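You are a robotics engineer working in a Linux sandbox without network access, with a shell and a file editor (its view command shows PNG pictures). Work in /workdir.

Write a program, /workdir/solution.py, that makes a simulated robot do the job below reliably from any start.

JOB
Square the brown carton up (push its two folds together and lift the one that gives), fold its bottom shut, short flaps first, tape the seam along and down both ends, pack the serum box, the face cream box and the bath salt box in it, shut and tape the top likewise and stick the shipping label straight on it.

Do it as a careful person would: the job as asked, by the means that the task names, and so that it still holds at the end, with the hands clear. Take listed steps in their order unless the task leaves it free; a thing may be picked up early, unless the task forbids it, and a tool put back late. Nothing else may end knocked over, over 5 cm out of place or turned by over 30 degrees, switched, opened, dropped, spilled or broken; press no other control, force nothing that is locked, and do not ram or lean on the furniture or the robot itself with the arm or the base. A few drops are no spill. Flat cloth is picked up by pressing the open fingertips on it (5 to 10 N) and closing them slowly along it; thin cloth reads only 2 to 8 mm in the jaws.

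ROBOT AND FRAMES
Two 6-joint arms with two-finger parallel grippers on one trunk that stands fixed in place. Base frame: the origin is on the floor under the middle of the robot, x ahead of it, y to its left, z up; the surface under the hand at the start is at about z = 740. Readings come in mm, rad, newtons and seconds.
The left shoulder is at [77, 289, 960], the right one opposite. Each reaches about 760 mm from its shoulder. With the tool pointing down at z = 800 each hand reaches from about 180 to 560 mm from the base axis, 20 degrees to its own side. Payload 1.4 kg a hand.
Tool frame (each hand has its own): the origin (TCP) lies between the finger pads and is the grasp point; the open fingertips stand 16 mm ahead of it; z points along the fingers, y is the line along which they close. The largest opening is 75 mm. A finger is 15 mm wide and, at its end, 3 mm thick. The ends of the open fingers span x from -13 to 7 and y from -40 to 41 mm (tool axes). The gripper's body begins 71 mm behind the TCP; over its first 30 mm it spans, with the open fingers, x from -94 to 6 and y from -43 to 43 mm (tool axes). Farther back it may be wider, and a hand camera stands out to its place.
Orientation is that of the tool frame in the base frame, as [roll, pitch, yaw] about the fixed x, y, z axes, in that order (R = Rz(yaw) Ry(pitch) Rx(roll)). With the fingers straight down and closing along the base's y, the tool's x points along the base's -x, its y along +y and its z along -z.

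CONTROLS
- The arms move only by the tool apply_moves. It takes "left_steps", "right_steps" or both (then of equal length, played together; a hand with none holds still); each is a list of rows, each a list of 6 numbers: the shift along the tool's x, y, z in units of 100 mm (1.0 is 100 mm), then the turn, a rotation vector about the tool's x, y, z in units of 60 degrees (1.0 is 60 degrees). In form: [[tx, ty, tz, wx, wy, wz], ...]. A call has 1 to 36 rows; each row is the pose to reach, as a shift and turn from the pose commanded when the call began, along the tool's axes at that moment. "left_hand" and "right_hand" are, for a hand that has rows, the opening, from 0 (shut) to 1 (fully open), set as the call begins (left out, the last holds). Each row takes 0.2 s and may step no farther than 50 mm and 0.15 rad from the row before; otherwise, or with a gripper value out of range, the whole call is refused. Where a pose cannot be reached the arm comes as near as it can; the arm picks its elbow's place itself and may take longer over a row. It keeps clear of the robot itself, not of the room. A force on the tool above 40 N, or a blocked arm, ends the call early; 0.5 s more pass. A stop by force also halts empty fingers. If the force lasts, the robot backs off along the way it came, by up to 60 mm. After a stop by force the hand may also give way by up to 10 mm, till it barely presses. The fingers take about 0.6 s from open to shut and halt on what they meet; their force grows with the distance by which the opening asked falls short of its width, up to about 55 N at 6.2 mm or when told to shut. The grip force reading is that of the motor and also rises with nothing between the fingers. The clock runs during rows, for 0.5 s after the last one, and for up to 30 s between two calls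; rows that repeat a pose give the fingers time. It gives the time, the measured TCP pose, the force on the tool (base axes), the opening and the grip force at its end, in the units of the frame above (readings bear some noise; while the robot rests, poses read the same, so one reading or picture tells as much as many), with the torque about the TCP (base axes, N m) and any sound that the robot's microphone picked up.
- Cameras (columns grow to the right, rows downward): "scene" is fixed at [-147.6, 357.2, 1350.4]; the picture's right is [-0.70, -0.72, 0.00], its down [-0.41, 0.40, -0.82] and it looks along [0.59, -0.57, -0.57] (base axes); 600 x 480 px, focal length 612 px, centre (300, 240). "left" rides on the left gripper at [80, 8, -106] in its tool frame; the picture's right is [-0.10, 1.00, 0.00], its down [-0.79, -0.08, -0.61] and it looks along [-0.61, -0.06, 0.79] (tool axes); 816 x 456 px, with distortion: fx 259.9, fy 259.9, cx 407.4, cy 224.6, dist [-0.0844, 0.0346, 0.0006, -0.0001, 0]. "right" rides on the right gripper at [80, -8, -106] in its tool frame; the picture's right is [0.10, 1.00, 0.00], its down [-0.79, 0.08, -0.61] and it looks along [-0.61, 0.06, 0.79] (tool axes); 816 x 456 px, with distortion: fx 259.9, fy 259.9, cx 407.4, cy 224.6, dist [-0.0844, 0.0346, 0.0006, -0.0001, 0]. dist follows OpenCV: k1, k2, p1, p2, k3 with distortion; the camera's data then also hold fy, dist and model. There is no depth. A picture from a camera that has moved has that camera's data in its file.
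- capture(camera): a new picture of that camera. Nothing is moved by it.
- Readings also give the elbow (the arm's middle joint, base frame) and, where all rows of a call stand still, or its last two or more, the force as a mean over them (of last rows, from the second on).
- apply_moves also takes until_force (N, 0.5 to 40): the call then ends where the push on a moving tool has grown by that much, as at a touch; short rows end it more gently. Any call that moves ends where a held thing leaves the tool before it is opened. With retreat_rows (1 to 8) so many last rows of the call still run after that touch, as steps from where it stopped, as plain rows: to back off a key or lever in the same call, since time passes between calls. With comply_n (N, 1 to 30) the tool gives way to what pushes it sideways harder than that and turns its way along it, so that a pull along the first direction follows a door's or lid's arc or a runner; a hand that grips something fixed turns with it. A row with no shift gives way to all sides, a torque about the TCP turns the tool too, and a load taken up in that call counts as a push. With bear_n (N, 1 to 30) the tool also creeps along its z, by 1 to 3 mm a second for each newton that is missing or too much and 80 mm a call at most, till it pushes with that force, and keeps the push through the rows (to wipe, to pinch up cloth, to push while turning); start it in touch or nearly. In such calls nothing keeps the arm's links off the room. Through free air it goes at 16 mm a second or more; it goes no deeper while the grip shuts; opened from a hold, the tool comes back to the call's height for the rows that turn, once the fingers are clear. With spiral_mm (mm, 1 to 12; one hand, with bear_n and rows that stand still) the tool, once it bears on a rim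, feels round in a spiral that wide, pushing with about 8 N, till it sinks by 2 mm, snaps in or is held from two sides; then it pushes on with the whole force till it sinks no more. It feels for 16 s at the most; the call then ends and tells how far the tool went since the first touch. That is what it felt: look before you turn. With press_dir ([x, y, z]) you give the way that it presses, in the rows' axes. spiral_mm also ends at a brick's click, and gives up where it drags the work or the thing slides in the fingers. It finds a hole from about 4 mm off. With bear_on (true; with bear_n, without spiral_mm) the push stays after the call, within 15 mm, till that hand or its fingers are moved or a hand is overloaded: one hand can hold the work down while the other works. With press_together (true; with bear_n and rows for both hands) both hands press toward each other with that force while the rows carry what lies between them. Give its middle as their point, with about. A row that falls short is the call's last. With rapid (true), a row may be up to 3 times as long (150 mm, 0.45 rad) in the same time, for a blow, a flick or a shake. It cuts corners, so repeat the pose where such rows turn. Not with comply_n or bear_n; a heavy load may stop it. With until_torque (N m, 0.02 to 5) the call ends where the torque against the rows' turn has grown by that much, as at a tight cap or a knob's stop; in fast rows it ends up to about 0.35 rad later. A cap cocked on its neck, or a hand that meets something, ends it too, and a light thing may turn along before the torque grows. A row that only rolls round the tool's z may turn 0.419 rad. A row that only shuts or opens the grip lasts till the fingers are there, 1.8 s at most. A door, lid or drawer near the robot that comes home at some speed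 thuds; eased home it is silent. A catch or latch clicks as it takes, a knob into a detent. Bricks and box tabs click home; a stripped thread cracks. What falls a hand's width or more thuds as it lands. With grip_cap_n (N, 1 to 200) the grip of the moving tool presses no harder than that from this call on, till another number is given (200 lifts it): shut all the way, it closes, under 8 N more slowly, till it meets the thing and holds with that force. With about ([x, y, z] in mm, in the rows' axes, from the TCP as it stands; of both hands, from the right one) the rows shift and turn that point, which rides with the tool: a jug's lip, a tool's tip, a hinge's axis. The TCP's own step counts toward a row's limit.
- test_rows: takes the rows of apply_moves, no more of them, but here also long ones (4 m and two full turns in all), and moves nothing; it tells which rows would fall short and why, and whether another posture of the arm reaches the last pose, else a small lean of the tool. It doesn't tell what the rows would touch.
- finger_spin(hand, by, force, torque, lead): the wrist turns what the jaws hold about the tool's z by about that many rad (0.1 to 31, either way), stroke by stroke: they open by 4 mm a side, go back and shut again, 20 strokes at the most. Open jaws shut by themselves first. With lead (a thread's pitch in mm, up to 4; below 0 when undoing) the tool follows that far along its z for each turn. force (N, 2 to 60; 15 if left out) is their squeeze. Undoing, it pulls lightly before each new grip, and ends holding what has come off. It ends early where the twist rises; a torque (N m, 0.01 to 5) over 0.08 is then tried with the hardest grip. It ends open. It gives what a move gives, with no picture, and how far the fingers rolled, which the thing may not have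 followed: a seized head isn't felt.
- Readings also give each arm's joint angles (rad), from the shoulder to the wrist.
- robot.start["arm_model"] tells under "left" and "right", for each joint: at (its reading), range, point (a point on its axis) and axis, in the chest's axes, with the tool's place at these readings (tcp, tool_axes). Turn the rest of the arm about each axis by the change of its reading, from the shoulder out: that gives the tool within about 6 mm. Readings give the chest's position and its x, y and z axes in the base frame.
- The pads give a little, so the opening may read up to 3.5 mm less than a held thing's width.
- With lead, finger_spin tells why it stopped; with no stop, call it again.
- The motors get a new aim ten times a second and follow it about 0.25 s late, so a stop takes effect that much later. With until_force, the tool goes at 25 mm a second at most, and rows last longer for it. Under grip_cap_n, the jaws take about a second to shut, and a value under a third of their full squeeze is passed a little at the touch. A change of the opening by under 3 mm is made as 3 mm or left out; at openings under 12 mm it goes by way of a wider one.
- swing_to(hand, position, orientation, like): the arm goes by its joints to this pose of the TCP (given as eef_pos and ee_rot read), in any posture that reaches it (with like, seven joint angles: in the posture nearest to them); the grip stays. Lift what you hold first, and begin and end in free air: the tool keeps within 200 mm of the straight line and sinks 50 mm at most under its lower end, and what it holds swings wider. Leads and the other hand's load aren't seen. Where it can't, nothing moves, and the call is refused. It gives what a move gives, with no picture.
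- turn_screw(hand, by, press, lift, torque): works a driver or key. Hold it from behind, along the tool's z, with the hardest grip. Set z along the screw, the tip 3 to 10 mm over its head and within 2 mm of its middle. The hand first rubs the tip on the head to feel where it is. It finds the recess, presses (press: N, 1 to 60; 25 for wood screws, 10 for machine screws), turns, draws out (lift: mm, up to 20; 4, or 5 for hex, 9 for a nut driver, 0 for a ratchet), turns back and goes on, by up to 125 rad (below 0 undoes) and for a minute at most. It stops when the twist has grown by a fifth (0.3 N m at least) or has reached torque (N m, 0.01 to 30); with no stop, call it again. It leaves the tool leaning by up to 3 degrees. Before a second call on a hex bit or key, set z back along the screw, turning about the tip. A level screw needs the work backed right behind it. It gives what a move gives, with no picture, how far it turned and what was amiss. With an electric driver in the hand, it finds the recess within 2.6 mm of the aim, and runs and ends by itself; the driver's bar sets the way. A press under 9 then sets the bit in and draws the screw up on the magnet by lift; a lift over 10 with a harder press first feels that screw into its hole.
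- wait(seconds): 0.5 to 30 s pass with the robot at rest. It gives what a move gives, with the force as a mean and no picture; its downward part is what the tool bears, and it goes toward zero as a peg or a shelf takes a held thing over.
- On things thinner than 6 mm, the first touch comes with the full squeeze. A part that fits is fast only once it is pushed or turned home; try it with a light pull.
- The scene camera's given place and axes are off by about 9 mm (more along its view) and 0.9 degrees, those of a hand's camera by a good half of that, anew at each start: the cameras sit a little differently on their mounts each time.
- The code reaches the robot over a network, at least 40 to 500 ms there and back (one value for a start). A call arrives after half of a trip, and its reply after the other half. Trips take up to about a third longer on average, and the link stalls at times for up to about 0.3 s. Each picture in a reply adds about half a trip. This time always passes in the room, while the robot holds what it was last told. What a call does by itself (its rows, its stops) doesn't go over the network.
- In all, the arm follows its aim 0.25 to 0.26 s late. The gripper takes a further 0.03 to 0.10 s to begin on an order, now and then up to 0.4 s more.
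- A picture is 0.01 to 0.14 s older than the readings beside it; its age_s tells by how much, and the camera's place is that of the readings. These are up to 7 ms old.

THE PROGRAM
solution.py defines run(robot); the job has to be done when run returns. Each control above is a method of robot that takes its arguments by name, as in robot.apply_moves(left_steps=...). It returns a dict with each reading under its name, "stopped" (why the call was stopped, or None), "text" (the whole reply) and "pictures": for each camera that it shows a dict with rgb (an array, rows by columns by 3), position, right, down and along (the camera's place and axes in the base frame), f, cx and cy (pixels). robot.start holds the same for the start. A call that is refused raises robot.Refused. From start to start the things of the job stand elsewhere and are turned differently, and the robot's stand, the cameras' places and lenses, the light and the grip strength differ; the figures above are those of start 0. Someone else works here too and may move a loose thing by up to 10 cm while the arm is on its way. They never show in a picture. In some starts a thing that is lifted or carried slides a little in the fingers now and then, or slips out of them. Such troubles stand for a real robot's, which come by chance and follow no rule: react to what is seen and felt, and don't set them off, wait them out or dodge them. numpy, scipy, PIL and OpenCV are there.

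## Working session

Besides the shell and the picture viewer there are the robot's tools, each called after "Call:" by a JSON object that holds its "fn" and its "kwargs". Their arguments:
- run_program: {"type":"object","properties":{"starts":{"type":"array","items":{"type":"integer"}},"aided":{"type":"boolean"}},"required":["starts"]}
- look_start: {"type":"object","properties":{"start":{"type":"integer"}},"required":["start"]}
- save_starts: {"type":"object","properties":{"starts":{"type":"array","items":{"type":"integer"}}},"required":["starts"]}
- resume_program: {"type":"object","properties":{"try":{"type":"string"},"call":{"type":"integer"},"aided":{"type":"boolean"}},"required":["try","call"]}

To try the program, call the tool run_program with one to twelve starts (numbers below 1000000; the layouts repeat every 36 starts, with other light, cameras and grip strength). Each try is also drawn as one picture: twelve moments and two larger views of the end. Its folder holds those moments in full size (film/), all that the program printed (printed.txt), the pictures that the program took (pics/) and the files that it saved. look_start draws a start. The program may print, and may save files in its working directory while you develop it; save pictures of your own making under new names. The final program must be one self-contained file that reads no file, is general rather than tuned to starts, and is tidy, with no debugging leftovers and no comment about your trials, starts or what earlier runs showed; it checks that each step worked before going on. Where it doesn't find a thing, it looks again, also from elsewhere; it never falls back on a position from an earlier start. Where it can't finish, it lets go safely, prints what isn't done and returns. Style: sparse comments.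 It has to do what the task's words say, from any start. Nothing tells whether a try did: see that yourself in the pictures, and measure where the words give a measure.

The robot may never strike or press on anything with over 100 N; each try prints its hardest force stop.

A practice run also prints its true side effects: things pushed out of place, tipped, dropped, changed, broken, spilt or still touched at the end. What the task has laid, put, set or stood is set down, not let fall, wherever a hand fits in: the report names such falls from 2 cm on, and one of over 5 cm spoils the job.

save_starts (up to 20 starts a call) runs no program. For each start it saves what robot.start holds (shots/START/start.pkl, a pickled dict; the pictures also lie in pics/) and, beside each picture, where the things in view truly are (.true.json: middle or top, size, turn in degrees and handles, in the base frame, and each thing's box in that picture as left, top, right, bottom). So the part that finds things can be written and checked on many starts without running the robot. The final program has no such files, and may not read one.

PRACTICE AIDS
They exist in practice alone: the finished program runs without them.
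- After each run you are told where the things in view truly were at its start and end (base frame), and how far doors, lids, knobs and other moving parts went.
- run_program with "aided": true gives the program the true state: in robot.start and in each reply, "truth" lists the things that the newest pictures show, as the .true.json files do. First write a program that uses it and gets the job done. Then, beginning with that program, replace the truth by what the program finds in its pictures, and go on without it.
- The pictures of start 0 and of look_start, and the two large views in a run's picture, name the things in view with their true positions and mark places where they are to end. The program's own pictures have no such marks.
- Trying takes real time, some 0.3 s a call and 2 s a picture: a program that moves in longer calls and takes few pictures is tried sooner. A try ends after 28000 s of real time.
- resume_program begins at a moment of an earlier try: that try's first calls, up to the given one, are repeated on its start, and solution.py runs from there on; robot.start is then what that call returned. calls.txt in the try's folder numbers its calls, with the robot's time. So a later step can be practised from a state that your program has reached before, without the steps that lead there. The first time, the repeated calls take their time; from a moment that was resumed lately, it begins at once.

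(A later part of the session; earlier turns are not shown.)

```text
truly, at the start (base frame, mm): brown carton middle [424.0, -235.0, 742.0], turned -103.0 degrees; serum box middle [252.0, 80.0, 759.0], turned -102.0 degrees; brown carton inside top [381.0, -225.0, 818.0], turned -103.0 degrees; face cream box middle [345.0, 141.0, 760.0], turned -85.0 degrees; bath salt box middle [397.0, 18.0, 756.0], turned -70.0 degrees; shipping label middle [500.0, 3.0, 815.0], turned -75.0 degrees; brown carton left bottom flap middle [350.0, -181.0, 748.0], turned to 0.0 degrees (shut 90.0, open 0.0); brown carton front bottom flap middle [338.0, -215.0, 742.0], turned to 0.0 degrees (shut 90.0, open 0.0); brown carton left wall middle [432.0, -200.0, 748.0], turned to 2.0 degrees (shut 90.0, open 0.0); brown carton back bottom flap middle [304.0, -361.0, 751.0], turned to 0.0 degrees (shut 90.0, open 0.0); brown carton right bottom flap middle [300.0, -396.0, 744.0], turned to -0.0 degrees (shut 90.0, open 0.0); brown carton back wall middle [390.0, -381.0, 751.0], turned to 178.0 degrees (shut 90.0, open 0.0); brown carton left top flap middle [515.0, -220.0, 748.0], turned to 0.0 degrees (shut 90.0, open 0.0); brown carton front top flap middle [511.0, -255.0, 742.0], turned to 0.0 degrees (shut 90.0, open 0.0); brown carton right wall middle [382.0, -415.0, 744.0], turned to 2.0 degrees (shut 90.0, open 0.0); face oil bottle middle [600.0, 505.0, 777.0], turned -90.0 degrees
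truly, at the end (base frame, mm): brown carton middle [528.0, -200.0, 792.0], turned -48.0 degrees; serum box middle [226.0, 137.0, 759.0], turned -93.0 degrees; brown carton inside top [471.0, -252.0, 748.0], turned -48.0 degrees; face cream box middle [453.0, -272.0, 764.0], turned -47.0 degrees; bath salt box middle [502.0, -224.0, 763.0], turned 132.0 degrees; shipping label middle [500.0, 3.0, 815.0], turned -75.0 degrees; brown carton back top flap middle [409.0, -309.0, 880.0], turned to -11.9 degrees (shut 90.0, open 0.0); brown carton back wall middle [415.0, -304.0, 792.0], turned to 90.2 degrees (shut 90.0, open 0.0); brown carton left top flap middle [390.0, -163.0, 876.0], turned to -13.4 degrees (shut 90.0, open 0.0); brown carton right top flap middle [551.0, -340.0, 877.0], turned to -9.4 degrees (shut 90.0, open 0.0); brown carton left wall middle [396.0, -170.0, 792.0], turned to 89.8 degrees (shut 90.0, open 0.0); brown carton back bottom flap middle [443.0, -278.0, 742.0], turned to 90.2 degrees (shut 90.0, open 0.0); brown carton front top flap middle [534.0, -195.0, 880.0], turned to -11.6 degrees (shut 90.0, open 0.0); brown carton right wall middle [547.0, -335.0, 792.0], turned to 89.8 degrees (shut 90.0, open 0.0); brown carton left bottom flap middle [422.0, -198.0, 746.0], turned to 89.9 degrees (shut 90.0, open 0.0); red tape gun middle [375.0, -593.0, 769.0], turned 2.0 degrees
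truly, parts that move: brown carton left bottom flap turns from 90 (shut) to 0 (open) degrees: 0 at the start, 0 to 158 on the way, 89.9 at the end; brown carton front bottom flap turns from 90 (shut) to 0 (open) degrees: 0 at the start, -13.3 to 90.3 on the way, 90.2 at the end; brown carton left wall turns from 90 (shut) to 0 (open) degrees: 2 at the start, 2 to 135 on the way, 89.8 at the end; brown carton back bottom flap turns from 90 (shut) to 0 (open) degrees: 0 at the start, -29.3 to 90.3 on the way, 90.2 at the end; brown carton right bottom flap turns from 90 (shut) to 0 (open) degrees: -0 at the start, -0 to 159.6 on the way, 89.9 at the end; brown carton back wall turns from 90 (shut) to 0 (open) degrees: 178 at the start, 45 to 178 on the way, 90.2 at the end; brown carton left top flap turns from 90 (shut) to 0 (open) degrees: 0 at the start, -15 to 2.4 on the way, -13.4 at the end; brown carton front top flap turns from 90 (shut) to 0 (open) degrees: 0 at the start, -19.2 to 9.2 on the way, -11.6 at the end
calls 374 t 815.4 truth used | 0 | RETRY stopped in row 3 (left hand): the held thing left the tool; the  | MOVED the serum box had to be slid | RETRY stopped in row 2 (left hand): the held thing left the tool; the  | packing the boxes failed: it did not work in several tries | not done: packing the boxes, folding its top shut, taping its top, sti

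start 110: the program ran to its end; ended at 854 s after 394 calls; force stops 0; side effects: none; picture: runs/103_start110/film.png
truly, at the start (base frame, mm): brown carton middle [474.0, -281.0, 742.0], turned -90.0 degrees; serum box middle [347.0, 15.0, 759.0], turned -178.0 degrees; brown carton inside top [429.0, -282.0, 818.0], turned -90.0 degrees; face cream box middle [414.0, 85.0, 760.0], turned -91.0 degrees; bath salt box middle [430.0, -63.0, 756.0], turned -22.0 degrees; shipping label middle [582.0, -28.0, 815.0], turned -109.0 degrees; brown carton left bottom flap middle [389.0, -247.0, 748.0], turned to 0.0 degrees (shut 90.0, open 0.0); brown carton front bottom flap middle [385.0, -282.0, 742.0], turned to 0.0 degrees (shut 90.0, open 0.0); brown carton left wall middle [474.0, -246.0, 748.0], turned to 2.0 degrees (shut 90.0, open 0.0); brown carton back bottom flap middle [386.0, -432.0, 751.0], turned to 0.0 degrees (shut 90.0, open 0.0); brown carton left top flap middle [559.0, -246.0, 748.0], turned to 0.0 degrees (shut 90.0, open 0.0); brown carton back wall middle [475.0, -431.0, 751.0], turned to 178.0 degrees (shut 90.0, open 0.0); brown carton front top flap middle [563.0, -281.0, 742.0], turned to 0.0 degrees (shut 90.0, open 0.0); brown carton back top flap middle [563.0, -431.0, 751.0], turned to 0.0 degrees (shut 90.0, open 0.0); face oil bottle middle [650.0, 455.0, 777.0], turned -90.0 degrees; label feeder middle [607.0, -37.0, 777.0], turned -109.0 degrees
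truly, at the end (base frame, mm): brown carton middle [554.0, -184.0, 792.0], turned -47.0 degrees; shipping label middle [528.0, -211.0, 845.0], turned -137.0 degrees; brown carton back top flap middle [473.0, -266.0, 843.0], turned to 90.3 degrees (shut 90.0, open 0.0); brown carton back wall middle [445.0, -293.0, 792.0], turned to 91.6 degrees (shut 90.0, open 0.0); brown carton left top flap middle [450.0, -184.0, 838.0], turned to 91.5 degrees (shut 90.0, open 0.0); brown carton front top flap middle [527.0, -211.0, 843.0], turned to 90.4 degrees (shut 90.0, open 0.0); brown carton left wall middle [423.0, -157.0, 792.0], turned to 88.4 degrees (shut 90.0, open 0.0); brown carton right wall middle [576.0, -320.0, 792.0], turned to 88.4 degrees (shut 90.0, open 0.0); red tape gun middle [460.0, -624.0, 769.0], turned 12.0 degrees; face oil bottle middle [650.0, 455.0, 777.0], turned -90.0 degrees; wrapped face soap middle [645.0, 540.0, 759.0], turned -90.0 degrees; pink pyjama shorts middle [671.0, 234.0, 781.0], its own corners (two of the hem, then the upper outer ends) [[627.0, 249.0, 745.0], [635.0, 138.0, 746.0], [748.0, 134.0, 745.0], [770.0, 263.0, 747.0]], the middle of its top edge [699.0, 168.0, 745.0], 17% lying open
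truly, parts that move: brown carton left bottom flap turns from 90 (shut) to 0 (open) degrees: 0 at the start, 0 to 160.2 on the way, 89.7 at the end; brown carton front bottom flap turns from 90 (shut) to 0 (open) degrees: 0 at the start, -12.4 to 90.5 on the way, 90.2 at the end; brown carton left wall turns from 90 (shut) to 0 (open) degrees: 2 at the start, 2 to 135 on the way, 88.4 at the end; brown carton back bottom flap turns from 90 (shut) to 0 (open) degrees: 0 at the start, -29.3 to 90.3 on the way, 90 at the end; brown carton left top flap turns from 90 (shut) to 0 (open) degrees: 0 at the start, -16.4 to 163.1 on the way, 91.5 at the end; brown carton back wall turns from 90 (shut) to 0 (open) degrees: 178 at the start, 45 to 178 on the way, 91.6 at the end; brown carton front top flap turns from 90 (shut) to 0 (open) degrees: 0 at the start, -14.3 to 90.4 on the way, 90.4 at the end; brown carton back top flap turns from 90 (shut) to 0 (open) degrees: 0 at the start, -12.6 to 90.4 on the way, 90.3 at the end
calls 394 t 853.5 truth used | 0 | done

start 128: the program ran to its end; ended at 972 s after 457 calls; force stops 0; side effects: none; picture: runs/103_start128/film.png
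truly, at the start (base frame, mm): brown carton middle [462.0, -226.0, 742.0], turned -109.0 degrees; serum box middle [363.0, 21.0, 759.0], turned 68.0 degrees; brown carton inside top [420.0, -211.0, 818.0], turned -109.0 degrees; face cream box middle [456.0, 87.0, 760.0], turned -86.0 degrees; bath salt box middle [475.0, -19.0, 756.0], turned -138.0 degrees; shipping label middle [623.0, -16.0, 815.0], turned -88.0 degrees; brown carton back bottom flap middle [330.0, -339.0, 751.0], turned to 0.0 degrees (shut 90.0, open 0.0); brown carton front bottom flap middle [378.0, -197.0, 742.0], turned to 0.0 degrees (shut 90.0, open 0.0); brown carton back wall middle [414.0, -368.0, 751.0], turned to 178.0 degrees (shut 90.0, open 0.0); brown carton left bottom flap middle [393.0, -165.0, 748.0], turned to 0.0 degrees (shut 90.0, open 0.0); brown carton right bottom flap middle [322.0, -374.0, 744.0], turned to -0.0 degrees (shut 90.0, open 0.0); brown carton left wall middle [473.0, -192.0, 748.0], turned to 2.0 degrees (shut 90.0, open 0.0); brown carton right wall middle [403.0, -401.0, 744.0], turned to 2.0 degrees (shut 90.0, open 0.0); brown carton back top flap middle [498.0, -396.0, 751.0], turned to 0.0 degrees (shut 90.0, open 0.0); brown carton front top flap middle [546.0, -254.0, 742.0], turned to 0.0 degrees (shut 90.0, open 0.0); brown carton left top flap middle [554.0, -219.0, 748.0], turned to 0.0 degrees (shut 90.0, open 0.0)
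truly, at the end (base frame, mm): brown carton middle [551.0, -167.0, 792.0], turned -46.0 degrees; shipping label middle [525.0, -197.0, 845.0], turned -136.0 degrees; brown carton back top flap middle [473.0, -252.0, 843.0], turned to 90.2 degrees (shut 90.0, open 0.0); brown carton back wall middle [446.0, -279.0, 792.0], turned to 92.5 degrees (shut 90.0, open 0.0); brown carton left top flap middle [448.0, -169.0, 839.0], turned to 90.0 degrees (shut 90.0, open 0.0); brown carton right top flap middle [549.0, -276.0, 839.0], turned to 90.0 degrees (shut 90.0, open 0.0); brown carton front top flap middle [524.0, -193.0, 843.0], turned to 90.3 degrees (shut 90.0, open 0.0); brown carton left wall middle [420.0, -143.0, 792.0], turned to 87.5 degrees (shut 90.0, open 0.0); brown carton right wall middle [577.0, -303.0, 792.0], turned to 87.5 degrees (shut 90.0, open 0.0); red tape gun middle [518.0, -637.0, 769.0], turned -5.0 degrees
truly, parts that move: brown carton back bottom flap turns from 90 (shut) to 0 (open) degrees: 0 at the start, -18.5 to 90.3 on the way, 90 at the end; brown carton front bottom flap turns from 90 (shut) to 0 (open) degrees: 0 at the start, -13.2 to 90.3 on the way, 90 at the end; brown carton back wall turns from 90 (shut) to 0 (open) degrees: 178 at the start, 45 to 178 on the way, 92.5 at the end; brown carton left bottom flap turns from 90 (shut) to 0 (open) degrees: 0 at the start, 0 to 164.7 on the way, 89.8 at the end; brown carton right bottom flap turns from 90 (shut) to 0 (open) degrees: -0 at the start, -0 to 163 on the way, 89.8 at the end; brown carton left wall turns from 90 (shut) to 0 (open) degrees: 2 at the start, 2 to 135 on the way, 87.5 at the end; brown carton right wall turns from 90 (shut) to 0 (open) degrees: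 2 at the start, 2 to 135 on the way, 87.5 at the end; brown carton back top flap turns from 90 (shut) to 0 (open) degrees: 0 at the start, -11.9 to 90.3 on the way, 90.2 at the end
calls 457 t 971.5 truth used | 0 | MOVED the serum box has moved | done

start 46: the program ran to its end; ended at 969 s after 454 calls; force stops 0; side effects: none; picture: runs/103_start46/film.png
truly, at the start (base frame, mm): brown carton middle [453.0, -197.0, 742.0], turned -98.0 degrees; serum box middle [345.0, 73.0, 759.0], turned -90.0 degrees; brown carton inside top [408.0, -191.0, 818.0], turned -98.0 degrees; face cream box middle [453.0, 184.0, 760.0], turned -115.0 degrees; bath salt box middle [443.0, 27.0, 756.0], turned -52.0 degrees; shipping label middle [611.0, 118.0, 815.0], turned -79.0 degrees; brown carton left bottom flap middle [374.0, -150.0, 748.0], turned to 0.0 degrees (shut 90.0, open 0.0); brown carton front bottom flap middle [365.0, -184.0, 742.0], turned to 0.0 degrees (shut 90.0, open 0.0); brown carton back bottom flap middle [343.0, -333.0, 751.0], turned to 0.0 degrees (shut 90.0, open 0.0); brown carton left wall middle [458.0, -163.0, 748.0], turned to 2.0 degrees (shut 90.0, open 0.0); brown carton back wall middle [431.0, -346.0, 751.0], turned to 178.0 degrees (shut 90.0, open 0.0); brown carton left top flap middle [542.0, -175.0, 748.0], turned to 0.0 degrees (shut 90.0, open 0.0); brown carton front top flap middle [540.0, -210.0, 742.0], turned to 0.0 degrees (shut 90.0, open 0.0); brown carton back top flap middle [519.0, -359.0, 751.0], turned to 0.0 degrees (shut 90.0, open 0.0)
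truly, at the end (base frame, mm): brown carton middle [535.0, -211.0, 792.0], turned -48.0 degrees; shipping label middle [509.0, -242.0, 845.0], turned -139.0 degrees; brown carton back top flap middle [453.0, -293.0, 843.0], turned to 90.3 degrees (shut 90.0, open 0.0); brown carton back wall middle [425.0, -318.0, 792.0], turned to 92.3 degrees (shut 90.0, open 0.0); brown carton left top flap middle [432.0, -209.0, 837.0], turned to 92.8 degrees (shut 90.0, open 0.0); brown carton front top flap middle [507.0, -237.0, 843.0], turned to 90.0 degrees (shut 90.0, open 0.0); brown carton left wall middle [405.0, -182.0, 792.0], turned to 87.7 degrees (shut 90.0, open 0.0); red tape gun middle [475.0, -568.0, 769.0], turned 9.0 degrees; pink pyjama shorts middle [671.0, 334.0, 781.0], its own corners (two of the hem, then the upper outer ends) [[627.0, 349.0, 745.0], [635.0, 238.0, 746.0], [748.0, 234.0, 745.0], [770.0, 363.0, 747.0]], the middle of its top edge [699.0, 268.0, 745.0], 17% lying open; washing basket middle [675.0, 314.0, 780.0], turned -90.0 degrees; face oil bottle middle [650.0, 555.0, 777.0], turned -90.0 degrees
truly, parts that move: brown carton left bottom flap turns from 90 (shut) to 0 (open) degrees: 0 at the start, 0 to 163.3 on the way, 89.7 at the end; brown carton front bottom flap turns from 90 (shut) to 0 (open) degrees: 0 at the start, -16 to 90.3 on the way, 90 at the end; brown carton back bottom flap turns from 90 (shut) to 0 (open) degrees: 0 at the start, -15.8 to 90.3 on the way, 90 at the end; brown carton left wall turns from 90 (shut) to 0 (open) degrees: 2 at the start, 2 to 135 on the way, 87.7 at the end; brown carton back wall turns from 90 (shut) to 0 (open) degrees: 178 at the start, 45 to 178 on the way, 92.3 at the end;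 brown carton left top flap turns from 90 (shut) to 0 (open) degrees: 0 at the start, -13.7 to 166.2 on the way, 92.8 at the end; brown carton front top flap turns from 90 (shut) to 0 (open) degrees: 0 at the start, -13.3 to 90.2 on the way, 90 at the end; brown carton back top flap turns from 90 (shut) to 0 (open) degrees: 0 at the start, -11.9 to 90.4 on the way, 90.3 at the end
calls 454 t 969.1 truth used | 0 | RETRY stopped in row 3 (right hand): the held thing left the tool; the | RETRY the tape does not take | MOVED the gun has moved | done
```

```bash
cd /workdir; ls; wc -l lib/*.py; grep -nE "RETRY|failed|MOVED|AGAIN|HELD|straddle|TAPE|not done|blocked|thud|Error" runs/103_*/log.txt | cut -c1-220
```

```text
a.png
final.py
lib
old
pics
runs
shots
solution.py
src
start0
w
   226 lib/a_geom.py
   197 lib/b2_cam.py
   255 lib/b3_find.py
   169 lib/b4_carton.py
   202 lib/b5_look.py
   355 lib/b_motion.py
   180 lib/c_flaps.py
   299 lib/d_tape.py
   150 lib/dev.py
   136 lib/f_turn.py
   202 lib/g_pack.py
   218 lib/h_square.py
    89 lib/i_label.py
    53 lib/j_job.py
  2731 total
runs/103_start110/log.txt:92:[155] HELD lateral above [1, 0] seen [-2, -6] 0.61 34 true [-1, 0]
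runs/103_start110/log.txt:93:    straddle -1.3
runs/103_start110/log.txt:112:[186] TAPE [1.0, 1.0, 1.0]
runs/103_start110/log.txt:204:[329] HELD lateral above [2, 3] seen [1, 2] 0.57 38 true [-1, -1]
runs/103_start110/log.txt:205:    straddle -2.5
runs/103_start110/log.txt:224:[360] TAPE [1.0, 1.0, 1.0]
runs/103_start112/log.txt:92:[152] HELD lateral above [2, 1] seen [-10, -11] 0.74 29 true [-7, -7]
runs/103_start112/log.txt:93:    straddle 20.1
runs/103_start112/log.txt:94:    AGAIN hold
runs/103_start112/log.txt:97:[157] HELD lateral above [12, 12] seen [-8, -8] 0.76 31 true [-5, 0]
runs/103_start112/log.txt:98:    straddle 6.5
runs/103_start112/log.txt:117:[188] TAPE [1.0, 1.0, 0.5]
runs/103_start112/log.txt:209:[332] HELD lateral above [1, 2] seen [2, 1] 0.48 42 true [-2, 1]
runs/103_start112/log.txt:210:    straddle -1.1
runs/103_start112/log.txt:230:[363] TAPE [1.0, 1.0, 1.0]
runs/103_start113/log.txt:84:[142] HELD lateral above [-1, -2] seen [-12, -11] 0.49 29 true [-8, -10]
runs/103_start113/log.txt:85:    straddle 6.7
runs/103_start113/log.txt:104:[173] TAPE [0.86, 1.0, 1.0]
runs/103_start113/log.txt:112:[184] HELD lateral above [4, 7] seen [-7, -7] 0.48 29 true [-1, 1]
runs/103_start113/log.txt:113:    straddle 8.0
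runs/103_start113/log.txt:120:    RETRY the tape does not take
runs/103_start113/log.txt:125:[204] TAPE [0.86, 1.0, 1.0]
runs/103_start113/log.txt:133:[215] HELD lateral above [4, 7] seen [-8, -9] 0.5 28 true [-1, -1]
runs/103_start113/log.txt:134:    straddle 6.1
runs/103_start113/log.txt:141:    RETRY the tape does not take
runs/103_start113/log.txt:146:[235] TAPE [0.86, 1.0, 1.0]
runs/103_start113/log.txt:154:[246] HELD lateral above [4, 6] seen [-9, -8] 0.48 27 true [-3, 1]
runs/103_start113/log.txt:155:    straddle 6.9
runs/103_start113/log.txt:162:    RETRY the tape does not take
runs/103_start113/log.txt:167:[266] TAPE [0.86, 1.0, 1.0]
runs/103_start113/log.txt:175:[277] HELD lateral above [3, 6] seen [-9, -9] 0.49 27 true [-3, -1]
runs/103_start113/log.txt:176:    straddle 5.8
runs/103_start113/log.txt:183:    RETRY the tape does not take
runs/103_start113/log.txt:188:[297] TAPE [0.86, 1.0, 1.0]
runs/103_start113/log.txt:290:[459] HELD lateral above [7, 8] seen [7, 5] 0.43 36 true [4, 2]
runs/103_start113/log.txt:291:    straddle 1.6
runs/103_start113/log.txt:311:[490] TAPE [1.0, 1.0, nan]
runs/103_start114/log.txt:26:    MOVED the bath salt box has moved
runs/103_start114/log.txt:107:[166] HELD lateral above [1, 2] seen [-2, -1] 0.81 32 true [-2, -1]
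runs/103_start114/log.txt:108:    straddle 0.3
runs/103_start114/log.txt:127:[197] TAPE [1.0, 1.0, 1.0]
runs/103_start114/log.txt:214:[329] HELD lateral above [-2, -4] seen [1, 3] 0.61 36 true [-2, -3]
runs/103_start114/log.txt:215:    straddle -3.2
runs/103_start114/log.txt:235:[360] TAPE [1.0, 1.0, 1.0]
runs/103_start116/log.txt:89:[151] HELD lateral above [1, 3] seen [-1, 2] 0.66 28 true [-2, -1]
runs/103_start116/log.txt:90:    straddle 0.8
runs/103_start116/log.txt:109:[182] TAPE [1.0, 1.0, 1.0]
runs/103_start116/log.txt:212:[347] HELD lateral above [-1, -2] seen [0, 2] 0.57 34 true [-4, -6]
runs/103_start116/log.txt:213:    straddle -2.9
runs/103_start116/log.txt:233:[378] TAPE [1.0, 1.0, 1.0]
runs/103_start128/log.txt:30:    MOVED the serum box has moved
runs/103_start128/log.txt:101:[165] HELD lateral above [-1, -3] seen [-5, -9] 0.55 31 true [0, 0]
runs/103_start128/log.txt:102:    straddle 4.6
runs/103_start128/log.txt:121:[196] TAPE [0.9, nan, 1.0]
runs/103_start128/log.txt:129:[207] HELD lateral above [-2, -2] seen [-9, -11] 0.63 30 true [-2, -4]
runs/103_start128/log.txt:130:    straddle 7.1
runs/103_start128/log.txt:150:[239] TAPE [1.0, 1.0, 0.83]
runs/103_start128/log.txt:247:[393] HELD lateral above [1, 2] seen [9, 9] 0.55 35 true [1, 1]
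runs/103_start128/log.txt:248:    straddle -10.5
runs/103_start128/log.txt:268:[425] TAPE [1.0, 1.0, 0.5]
runs/103_start137/log.txt:92:    RETRY stopped in row 5 (right hand): the held thing left the tool; the commanded pose is now the measured one
runs/103_start137/log.txt:99:[164] TAPE [0.1, 0.0, 0.0]
runs/103_start137/log.txt:113:[186] HELD lateral above [0, 0] seen [-6, -9] 0.55 29 true [0, 2]
runs/103_start137/log.txt:114:    straddle 4.3
runs/103_start137/log.txt:133:[217] TAPE [0.48, 1.0, 1.0]
runs/103_start137/log.txt:141:[228] HELD lateral above [-1, 0] seen [-4, -7] 0.71 31 true [-2, 1]
runs/103_start137/log.txt:142:    straddle -0.1
runs/103_start137/log.txt:161:[259] TAPE [1.0, 1.0, 1.0]
runs/103_start137/log.txt:200:    MOVED the bath salt box had to be slid
runs/103_start137/log.txt:262:[410] HELD lateral above [2, 2] seen [2, 1] 0.5 34 true [0, 1]
runs/103_start137/log.txt:263:    straddle -3.3
runs/103_start137/log.txt:283:[441] TAPE [1.0, 1.0, 1.0]
runs/103_start148/log.txt:108:[173] HELD lateral above [1, -1] seen [-8, -10] 0.7 30 true [-7, -6]
runs/103_start148/log.txt:109:    straddle 12.2
runs/103_start148/log.txt:112:    RETRY the carton is not where the roller meets it
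runs/103_start148/log.txt:117:[188] TAPE [0.1, 0.0, 0.0]
runs/103_start148/log.txt:125:[199] HELD lateral above [2, 2] seen [-3, -5] 0.72 32 true [-2, -1]
runs/103_start148/log.txt:126:    straddle 5.7
runs/103_start148/log.txt:146:[231] TAPE [0.76, 1.0, 1.0]
runs/103_start148/log.txt:154:[242] HELD lateral above [3, 0] seen [-1, -3] 0.57 33 true [0, -4]
runs/103_start148/log.txt:155:    straddle -0.4
runs/103_start148/log.txt:175:[274] TAPE [1.0, 1.0, 0.83]
runs/103_start148/log.txt:268:[420] HELD lateral above [-2, -2] seen [3, 5] 0.54 37 true [-1, 1]
runs/103_start148/log.txt:269:    straddle -3.7
runs/103_start148/log.txt:289:[451] TAPE [1.0, 1.0, 1.0]
runs/103_start40/log.txt:97:[161] HELD lateral above [0, 3] seen [-13, -12] 0.7 31 true [-12, -8]
runs/103_start40/log.txt:98:    straddle 18.1
runs/103_start40/log.txt:99:    AGAIN hold
runs/103_start40/log.txt:102:[166] HELD lateral above [13, 15] seen [-5, -4] 0.79 32 true [-4, 1]
runs/103_start40/log.txt:103:    straddle 2.3
runs/103_start40/log.txt:123:[198] TAPE [0.86, 1.0, 0.0]
runs/103_start40/log.txt:131:[209] HELD lateral above [2, 3] seen [-2, -1] 0.8 35 true [-4, -3]
runs/103_start40/log.txt:132:    straddle 6.2
runs/103_start40/log.txt:138:    RETRY the tape does not take
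runs/103_start40/log.txt:144:[227] TAPE [0.86, 1.0, 1.0]
runs/103_start40/log.txt:152:[238] HELD lateral above [4, -1] seen [-1, 0] 0.72 35 true [-3, -3]
runs/103_start40/log.txt:153:    straddle -1.4
runs/103_start40/log.txt:173:[270] TAPE [1.0, 1.0, 1.0]
runs/103_start40/log.txt:211:    RETRY the hand cannot get there
runs/103_start40/log.txt:218:    RETRY the hand cannot get there
runs/103_start40/log.txt:223:turning it upright failed: it did not work in several tries
runs/103_start40/log.txt:233:not done: turning it upright, packing the boxes, folding its top shut, taping its top, sticking the label on
runs/103_start46/log.txt:90:[151] HELD lateral above [2, 4] seen [0, -2] 0.55 33 true [0, 1]
runs/103_start46/log.txt:91:    straddle -1.9
runs/103_start46/log.txt:110:[182] TAPE [1.0, 1.0, 1.0]
runs/103_start46/log.txt:153:    RETRY stopped in row 3 (right hand): the held thing left the tool; the commanded pose is now the measured one
runs/103_start46/log.txt:222:[354] HELD lateral above [0, 1] seen [2, 4] 0.47 38 true [0, 1]
runs/103_start46/log.txt:223:    straddle -5.3
runs/103_start46/log.txt:230:    RETRY the tape does not take
runs/103_start46/log.txt:236:[376] TAPE [0.0, 0.0, 0.17]
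runs/103_start46/log.txt:240:    MOVED the gun has moved
runs/103_start46/log.txt:249:[391] HELD lateral above [2, 5] seen [2, 2] 0.47 38 true [-1, 2]
runs/103_start46/log.txt:250:    straddle -2.1
runs/103_start46/log.txt:269:[422] TAPE [1.0, 1.0, 1.0]
runs/103_start65/log.txt:84:[141] HELD lateral above [-2, -1] seen [-3, -2] 0.47 33 true [-2, -3]
runs/103_start65/log.txt:85:    straddle -0.7
runs/103_start65/log.txt:104:[172] TAPE [1.0, 1.0, 1.0]
runs/103_start65/log.txt:143:    MOVED the bath salt box had to be slid
runs/103_start65/log.txt:172:    MOVED the serum box has moved
runs/103_start65/log.txt:180:    RETRY stopped in row 2 (left hand): the held thing left the tool; the commanded pose is now the measured one
runs/103_start65/log.txt:193:    RETRY stopped in row 2 (left hand): the held thing left the tool; the commanded pose is now the measured one
runs/103_start65/log.txt:206:    RETRY stopped in row 2 (left hand): the held thing left the tool; the commanded pose is now the measured one
runs/103_start65/log.txt:219:    RETRY stopped in row 3 (left hand): the held thing left the tool; the commanded pose is now the measured one
runs/103_start65/log.txt:232:    MOVED the serum box had to be slid
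runs/103_start65/log.txt:240:    RETRY stopped in row 2 (left hand): the held thing left the tool; the commanded pose is now the measured one
runs/103_start65/log.txt:247:packing the boxes failed: it did not work in several tries
runs/103_start65/log.txt:263:not done: packing the boxes, folding its top shut, taping its top, sticking the label on
runs/103_start76/log.txt:90:[154] HELD lateral above [-1, -2] seen [-5, -11] 0.6 35 true [-3, -5]
runs/103_start76/log.txt:91:    straddle 5.8
runs/103_start76/log.txt:110:[185] TAPE [0.86, 1.0, 1.0]
runs/103_start76/log.txt:118:[196] HELD lateral above [0, -2] seen [-7, -11] 0.54 34 true [-2, -5]
runs/103_start76/log.txt:119:    straddle 9.8
runs/103_start76/log.txt:138:[227] TAPE [0.86, 1.0, 0.17]
runs/103_start76/log.txt:146:[238] HELD lateral above [1, -4] seen [-1, -6] 0.62 36 true [0, -6]
runs/103_start76/log.txt:147:    straddle 4.6
runs/103_start76/log.txt:166:[269] TAPE [1.0, 1.0, 0.0]
runs/103_start76/log.txt:174:[280] HELD lateral above [0, 8] seen [-1, 0] 0.67 36 true [-3, 3]
runs/103_start76/log.txt:175:    straddle -0.1
runs/103_start76/log.txt:194:[311] TAPE [1.0, 1.0, 0.17]
runs/103_start76/log.txt:198:    RETRY the hand cannot get there
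runs/103_start76/log.txt:203:[328] TAPE [1.0, 1.0, 0.8]
runs/103_start76/log.txt:208:    RETRY the hand cannot get there
runs/103_start76/log.txt:215:    RETRY the hand cannot get there
runs/103_start76/log.txt:222:    RETRY the hand cannot get there
runs/103_start76/log.txt:229:    RETRY the hand cannot get there
runs/103_start76/log.txt:234:turning it upright failed: it did not work in several tries
runs/103_start76/log.txt:244:not done: turning it upright, packing the boxes, folding its top shut, taping its top, sticking the label on
```

```bash
cd /workdir; cat lib/f_turn.py lib/j_job.py
```

```text
from d_tape import *


# ---------------------------------------------------------------- turning and shifting the carton

MOVABLE = ("flat carton", *SIZES)
CORNERS = np.array([[x, y, z] for x in (-113.5, 113.5) for y in (-78.5, 78.5) for z in (-54, 126)])
STANDS = grid_of((452, 462, 476, 490), (-210, -232, -254, -276), (-45, -48, -52))


def rolled(yaw, roll):
    """The carton's axes; at a roll of 90 it stands bottom up, at 180 it lies open to the robot."""
    return rot(heading(yaw), -roll) @ np.column_stack([heading(yaw), -Z, heading(yaw + 90)])


def resting(corners, R):
    return TABLE - (corners @ R.T)[:, 2].min()


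def ground_balls(u0, u1, v0, v1, up=10.0):
    """Small spheres along the outline of a rectangle."""
    P = pieces(rectangle(u0, u1, v0, v1, up))[0]
    return np.c_[P, np.full(len(P), 5.0)]


def tipping_grasps():
    """The grasps of the upper flap (first lean, skew, flip, aside) with which only the fingers touch the carton."""
    grid, c = grid_of((8, 16, 24, 34, 46), (-45, -30, -21, -12, 0, 12, 21, 30), (1, -1), (-18, 0, 18)), Carton(np.zeros(3), 0.0)
    R = rot(Y, grid[:, 1]) @ frame(-Z, -grid[:, 2:3] * X)
    balls = moved_balls(pose([0, 76.75, 58] + grid[:, 3:] * X, R), hand_balls(3))
    return grid[np.minimum(clearance(balls, [c.flap(k) for k in "LR"]), clearance(balls[:, PALM:], [c.flap("B")])) > 10]


TIPPING = tipping_grasps()


class Turner(Taper):
    def best_stand(self, rim):
        """The place of the standing carton at which both arms fold and tape it best."""
        def margin(p):
            c = Carton(p, rim, F=-10, B=-10)
            run = self.tape_run(c)
            return min(w.margin() for w in (*self.short_ways(c), self.long_ways(c, "B"), self.hold_ways(c, run), self.beside_ways(c, run)))

        places, self.places = self.places, {name: p for name, p in self.places.items() if name not in MOVABLE}
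        gap = clearance(moved_balls(placed(STANDS), ground_balls(-114, 114, -79, 79)), self.things()) / 45
        free = np.flatnonzero(gap > min(1, gap.max()) - 0.5)
        margins = np.minimum([margin(p) for p in STANDS[free]], gap[free])
        self.places = places
        trace('stand', rim, STANDS[free[margins.argmax()]], margins.max(), gap[free[margins.argmax()]])  #D
        return STANDS[free[margins.argmax()]]

    def tip_ways(self, place, rim, *but):
        """The hand's way from the upper flap of the lying carton: through the air, and then about the carton's foot."""
        first, skew, flip, aside = TIPPING.T
        foot = np.array([0, -78.5, TABLE + 50 - rim])
        start, end = (np.r_[(p[:2] + (rolled(p[2], roll) @ foot)[:2]), p[2]] for p, roll in ((place, 180), (self.stands[rim], 270)))
        keys, sag = [], 0.2 * first
        for roll, bend, share, lift in ((0, 0, 0, 0), (0, 0.7 * first, 0, 0), (first + 2 - sag / 2, sag / 2, 0.1, 22), (38, 1.25 * sag, 0.6, 32),
                                        (58 - sag, sag, 0.9, 26), (75 - sag, sag, 1, 12), (82 - sag / 2, sag / 2 - 4, 1, -1), (90, -10, 1, -1)):
            x, y, yaw = start + (end - start) * share
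            K, D, H = (rolled(yaw, 180 + a + 0 * first) for a in (roll, roll + bend, np.maximum(roll + bend, first)))
            R = rot(H[:, :, 1], skew) @ frame(-H[:, :, 2], -flip[:, None] * H[:, :, 0])
            T = pose([x, y, TABLE + lift] + K @ ([0, 76.75, 50.5] - foot) + 58 * D[:, :, 2] + aside[:, None] * K[:, :, 0], R)
            keys += [T] if keys else [T @ pose([0, 0, -55]), T]
        w = Ways(self.right, np.stack(keys, 1), 40)
        w.bonus -= (0.015 * first + 0.005 * np.abs(skew) + 0.005 * np.abs(aside))[w.index]
        return w.clear("room", self.room(*but), 25)

    def tip_up(self):
        """Takes the lying carton by its upper flap and stands it up, that flap on top."""
        c = self.carton
        T = self.tip_ways(c.state[:3], c.rim).best()
        self.approach_carton(lambda: self.reach("right", T[0], 46), ["right"])
        self.go(mm=15, right=T[1])
        self.grip("right", 30, 1, rows=3, right=T[1:3])
        self.show('gripped')  #D
        self.go(mm=16, rad=0.08, hold=1, right=[(K, 1.5 * Z) for K in T[3:6]])
        self.go(mm=14, rad=0.08, right=[(T[6], 1.5 * Z), T[7]])
        self.show('touches')  #D
        # A foot that has come down too far ahead bears the hand up.
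        last = shifted(T[8], np.clip(2.5 * (self.right.at[2, 3] - T[7][2, 3] - 10), 0, 50) * heading(self.stand[2] + 90))
        self.go(mm=12, rad=0.08, hold=1, right=(last, -3 * Z))
        self.show('stands')  #D
        self.carton, away = Carton(self.stand, c.rim), shifted(last @ pose([0, 0, -65]), (self.right.at - last)[2, 3] * Z)
        self.ungrip("right", 40, 3, right=last)
        self.go(mm=20, right=away)

    def lying_place(self, *but):
        """Where the carton can be laid down and taken up again."""
        P = grid_of(np.arange(max(self.edge + 135, 440), 545, 20), np.arange(-300, -110, 30), (-90, -78, -65))
        margin = np.minimum(clearance(moved_balls(placed(P), ground_balls(-125, 125, -140, 75)), self.things(*but)) / 30, 1.2)
        cost = np.linalg.norm(P - self.stands[ON_BOTTOM], axis=1) / 500
        for i in np.flatnonzero(margin > 0.5 * margin.max()):
            margin[i] = min(margin[i], self.tip_ways(P[i], ON_BOTTOM, *but).margin())
        trace('lying', P[np.argmax(margin - cost)], margin[np.argmax(margin - cost)])  #D
        return P[np.argmax(margin - cost)]

    def lay_over(self, place, squeeze=5.0):
        """Pinches both end walls and rolls the carton away from the robot onto its side."""
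        c, pivot, yaw = self.carton, np.array([0.0, 50.0, 6.0]), place[2]
        end = place[:2] + (rolled(yaw, 180) @ pivot)[:2]
        stages = [(c.centre + (rolled(c.yaw, 90) @ pivot)[:2], c.yaw, 90, 0)]
        stages += [(end + s * heading(yaw + 90)[:2], yaw, roll, push)
                   for roll, s, push in ((90, -105, 0), (108, -105, 0.3), (128, -58, 1), (150, 8, 1), (165, 12, 0.3), (180, 0, 0.3))]
        P = np.array([np.r_[p, resting(CORNERS - pivot, rolled(y, roll))] for p, y, roll, _ in stages])
        yaws, rolls, push = np.array([s[1:] for s in stages], float).T
        walls = [box(p + rolled(y, r) @ ([0, 0, 36] - pivot), rolled(y, r), [113.5, 85, 95]) for p, y, r in zip(P, yaws, rolls)]
        along = np.interp(rolls, [90, 140, 180], [-0.6, 0.4, 0])
        turns = np.array([rot(Z, k * (yaws - yaw)) @ rot(heading(yaw), -a * along) for k in (1, 0.6) for a in (0, 20, 40)])
        paths, out = {}, {h: -SIDE[h] * heading(yaws) for h in HANDS}
        for h, n in out.items():
            w = Ways(self.arms[h], fingertip_paths(P + 113.5 * n, n, turns, 0.2))
            w.margins["near"] = w.arm.solve(shifted(w.T[:, 0], 30 * n[0]))[1] / 0.25
            w.margins["corner"] = np.abs(dot(w.T[..., :3, 1], n)).min(1) / 0.4
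            w.bonus += 0.6 * rotvec(w.T[:, 1, :3, :3] @ np.swapaxes(w.T[:, 3, :3, :3], 1, 2)) @ heading(yaw)
            paths[h] = w.slope(walls, range(len(P))).clear("room", self.room(), 20).best()
        near = {h: shifted(T[0], 30 * out[h][0]) for h, T in paths.items()}
        self.approach_carton(lambda: self.travel(self.around(), dict.fromkeys(HANDS, 0), **near), HANDS)
        self.go(mm=12, **{h: shifted(T[0], 3 * out[h][0]) for h, T in paths.items()})
        keys = {h: [(T, -squeeze * n - p * Z) for T, n, p in zip(paths[h], out[h], push)] for h in HANDS}
        self.go(rows=4, hold=1, **{h: k[0] for h, k in keys.items()})
        self.show('pinch')  #D
        self.carton = Lying(place, ON_BOTTOM)
        self.go(mm=16, hold=1, **{h: k[1:] for h, k in keys.items()})
        self.show('lying')  #D
        self.go(rows=3, **{h: [T[-1], shifted(T[-1], 30 * out[h][-1] + 10 * Z)] for h, T in paths.items()})

    def stand_up(self):
        lying = self.carton
        self.persist(self.tip_up, lambda: self.track(lying), lambda: not isinstance(self.carton, Lying))

    def turn_over(self):
        standing, place = self.carton, self.lying_place()
        self.persist(lambda: self.lay_over(place), lambda: self.track(standing), lambda: isinstance(self.carton, Lying))
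        self.stand_up()
from i_label import *


# ---------------------------------------------------------------- the job

class Job(Labeller):
    carried = None

    def pack_all(self):
        for name in PACKED:
            self.pack(name)

    def steps(self):
        return [("finding the things", self.survey),
                ("squaring the carton up", self.square_up),
                ("folding its bottom shut", self.fold_flaps),
                ("taping its bottom", self.tape),
                ("turning it upright", self.turn_over),
                ("packing the boxes", self.pack_all),
                ("folding its top shut", self.fold_flaps),
                ("taping its top", self.tape),
                ("sticking the label on", self.label)]

    def tidy_up(self):
        """Sets down what the hands hold, puts the gun back and takes the hands away."""
        chores = [("setting the box down", lambda: self.carried and self.box_check(self.carried[1])),
                  ("laying the tape gun down", lambda: len(self.right.held) and (self.back_off(), self.drop_check())),
                  ("putting the tape gun back", lambda: hasattr(self, "gun_home") and self.return_gun()),
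                  ("clearing the hands", lambda: self.travel(self.around(), **{h: resting_pose(h) for h in HANDS}))]
        return [name for name, chore in chores if not self.works(name, chore)]

    def works(self, name, step):
        try:
            trace('=====', name)  #D
            step()
            return True
        except Exception as why:
            import traceback; isinstance(why, Failed) or print(traceback.format_exc())  #D
            print(f"{name} failed: {why}")
            return False

    def run(self):
        steps = self.steps()
        while steps and self.works(*steps[0]):
            steps.pop(0)
        if steps:
            self.works("letting go", self.withdraw)
        undone = [name for name, _ in steps] + self.tidy_up()
        print("not done: " + ", ".join(undone) if undone else "done")


def run(robot):
    Job(robot).run()
```

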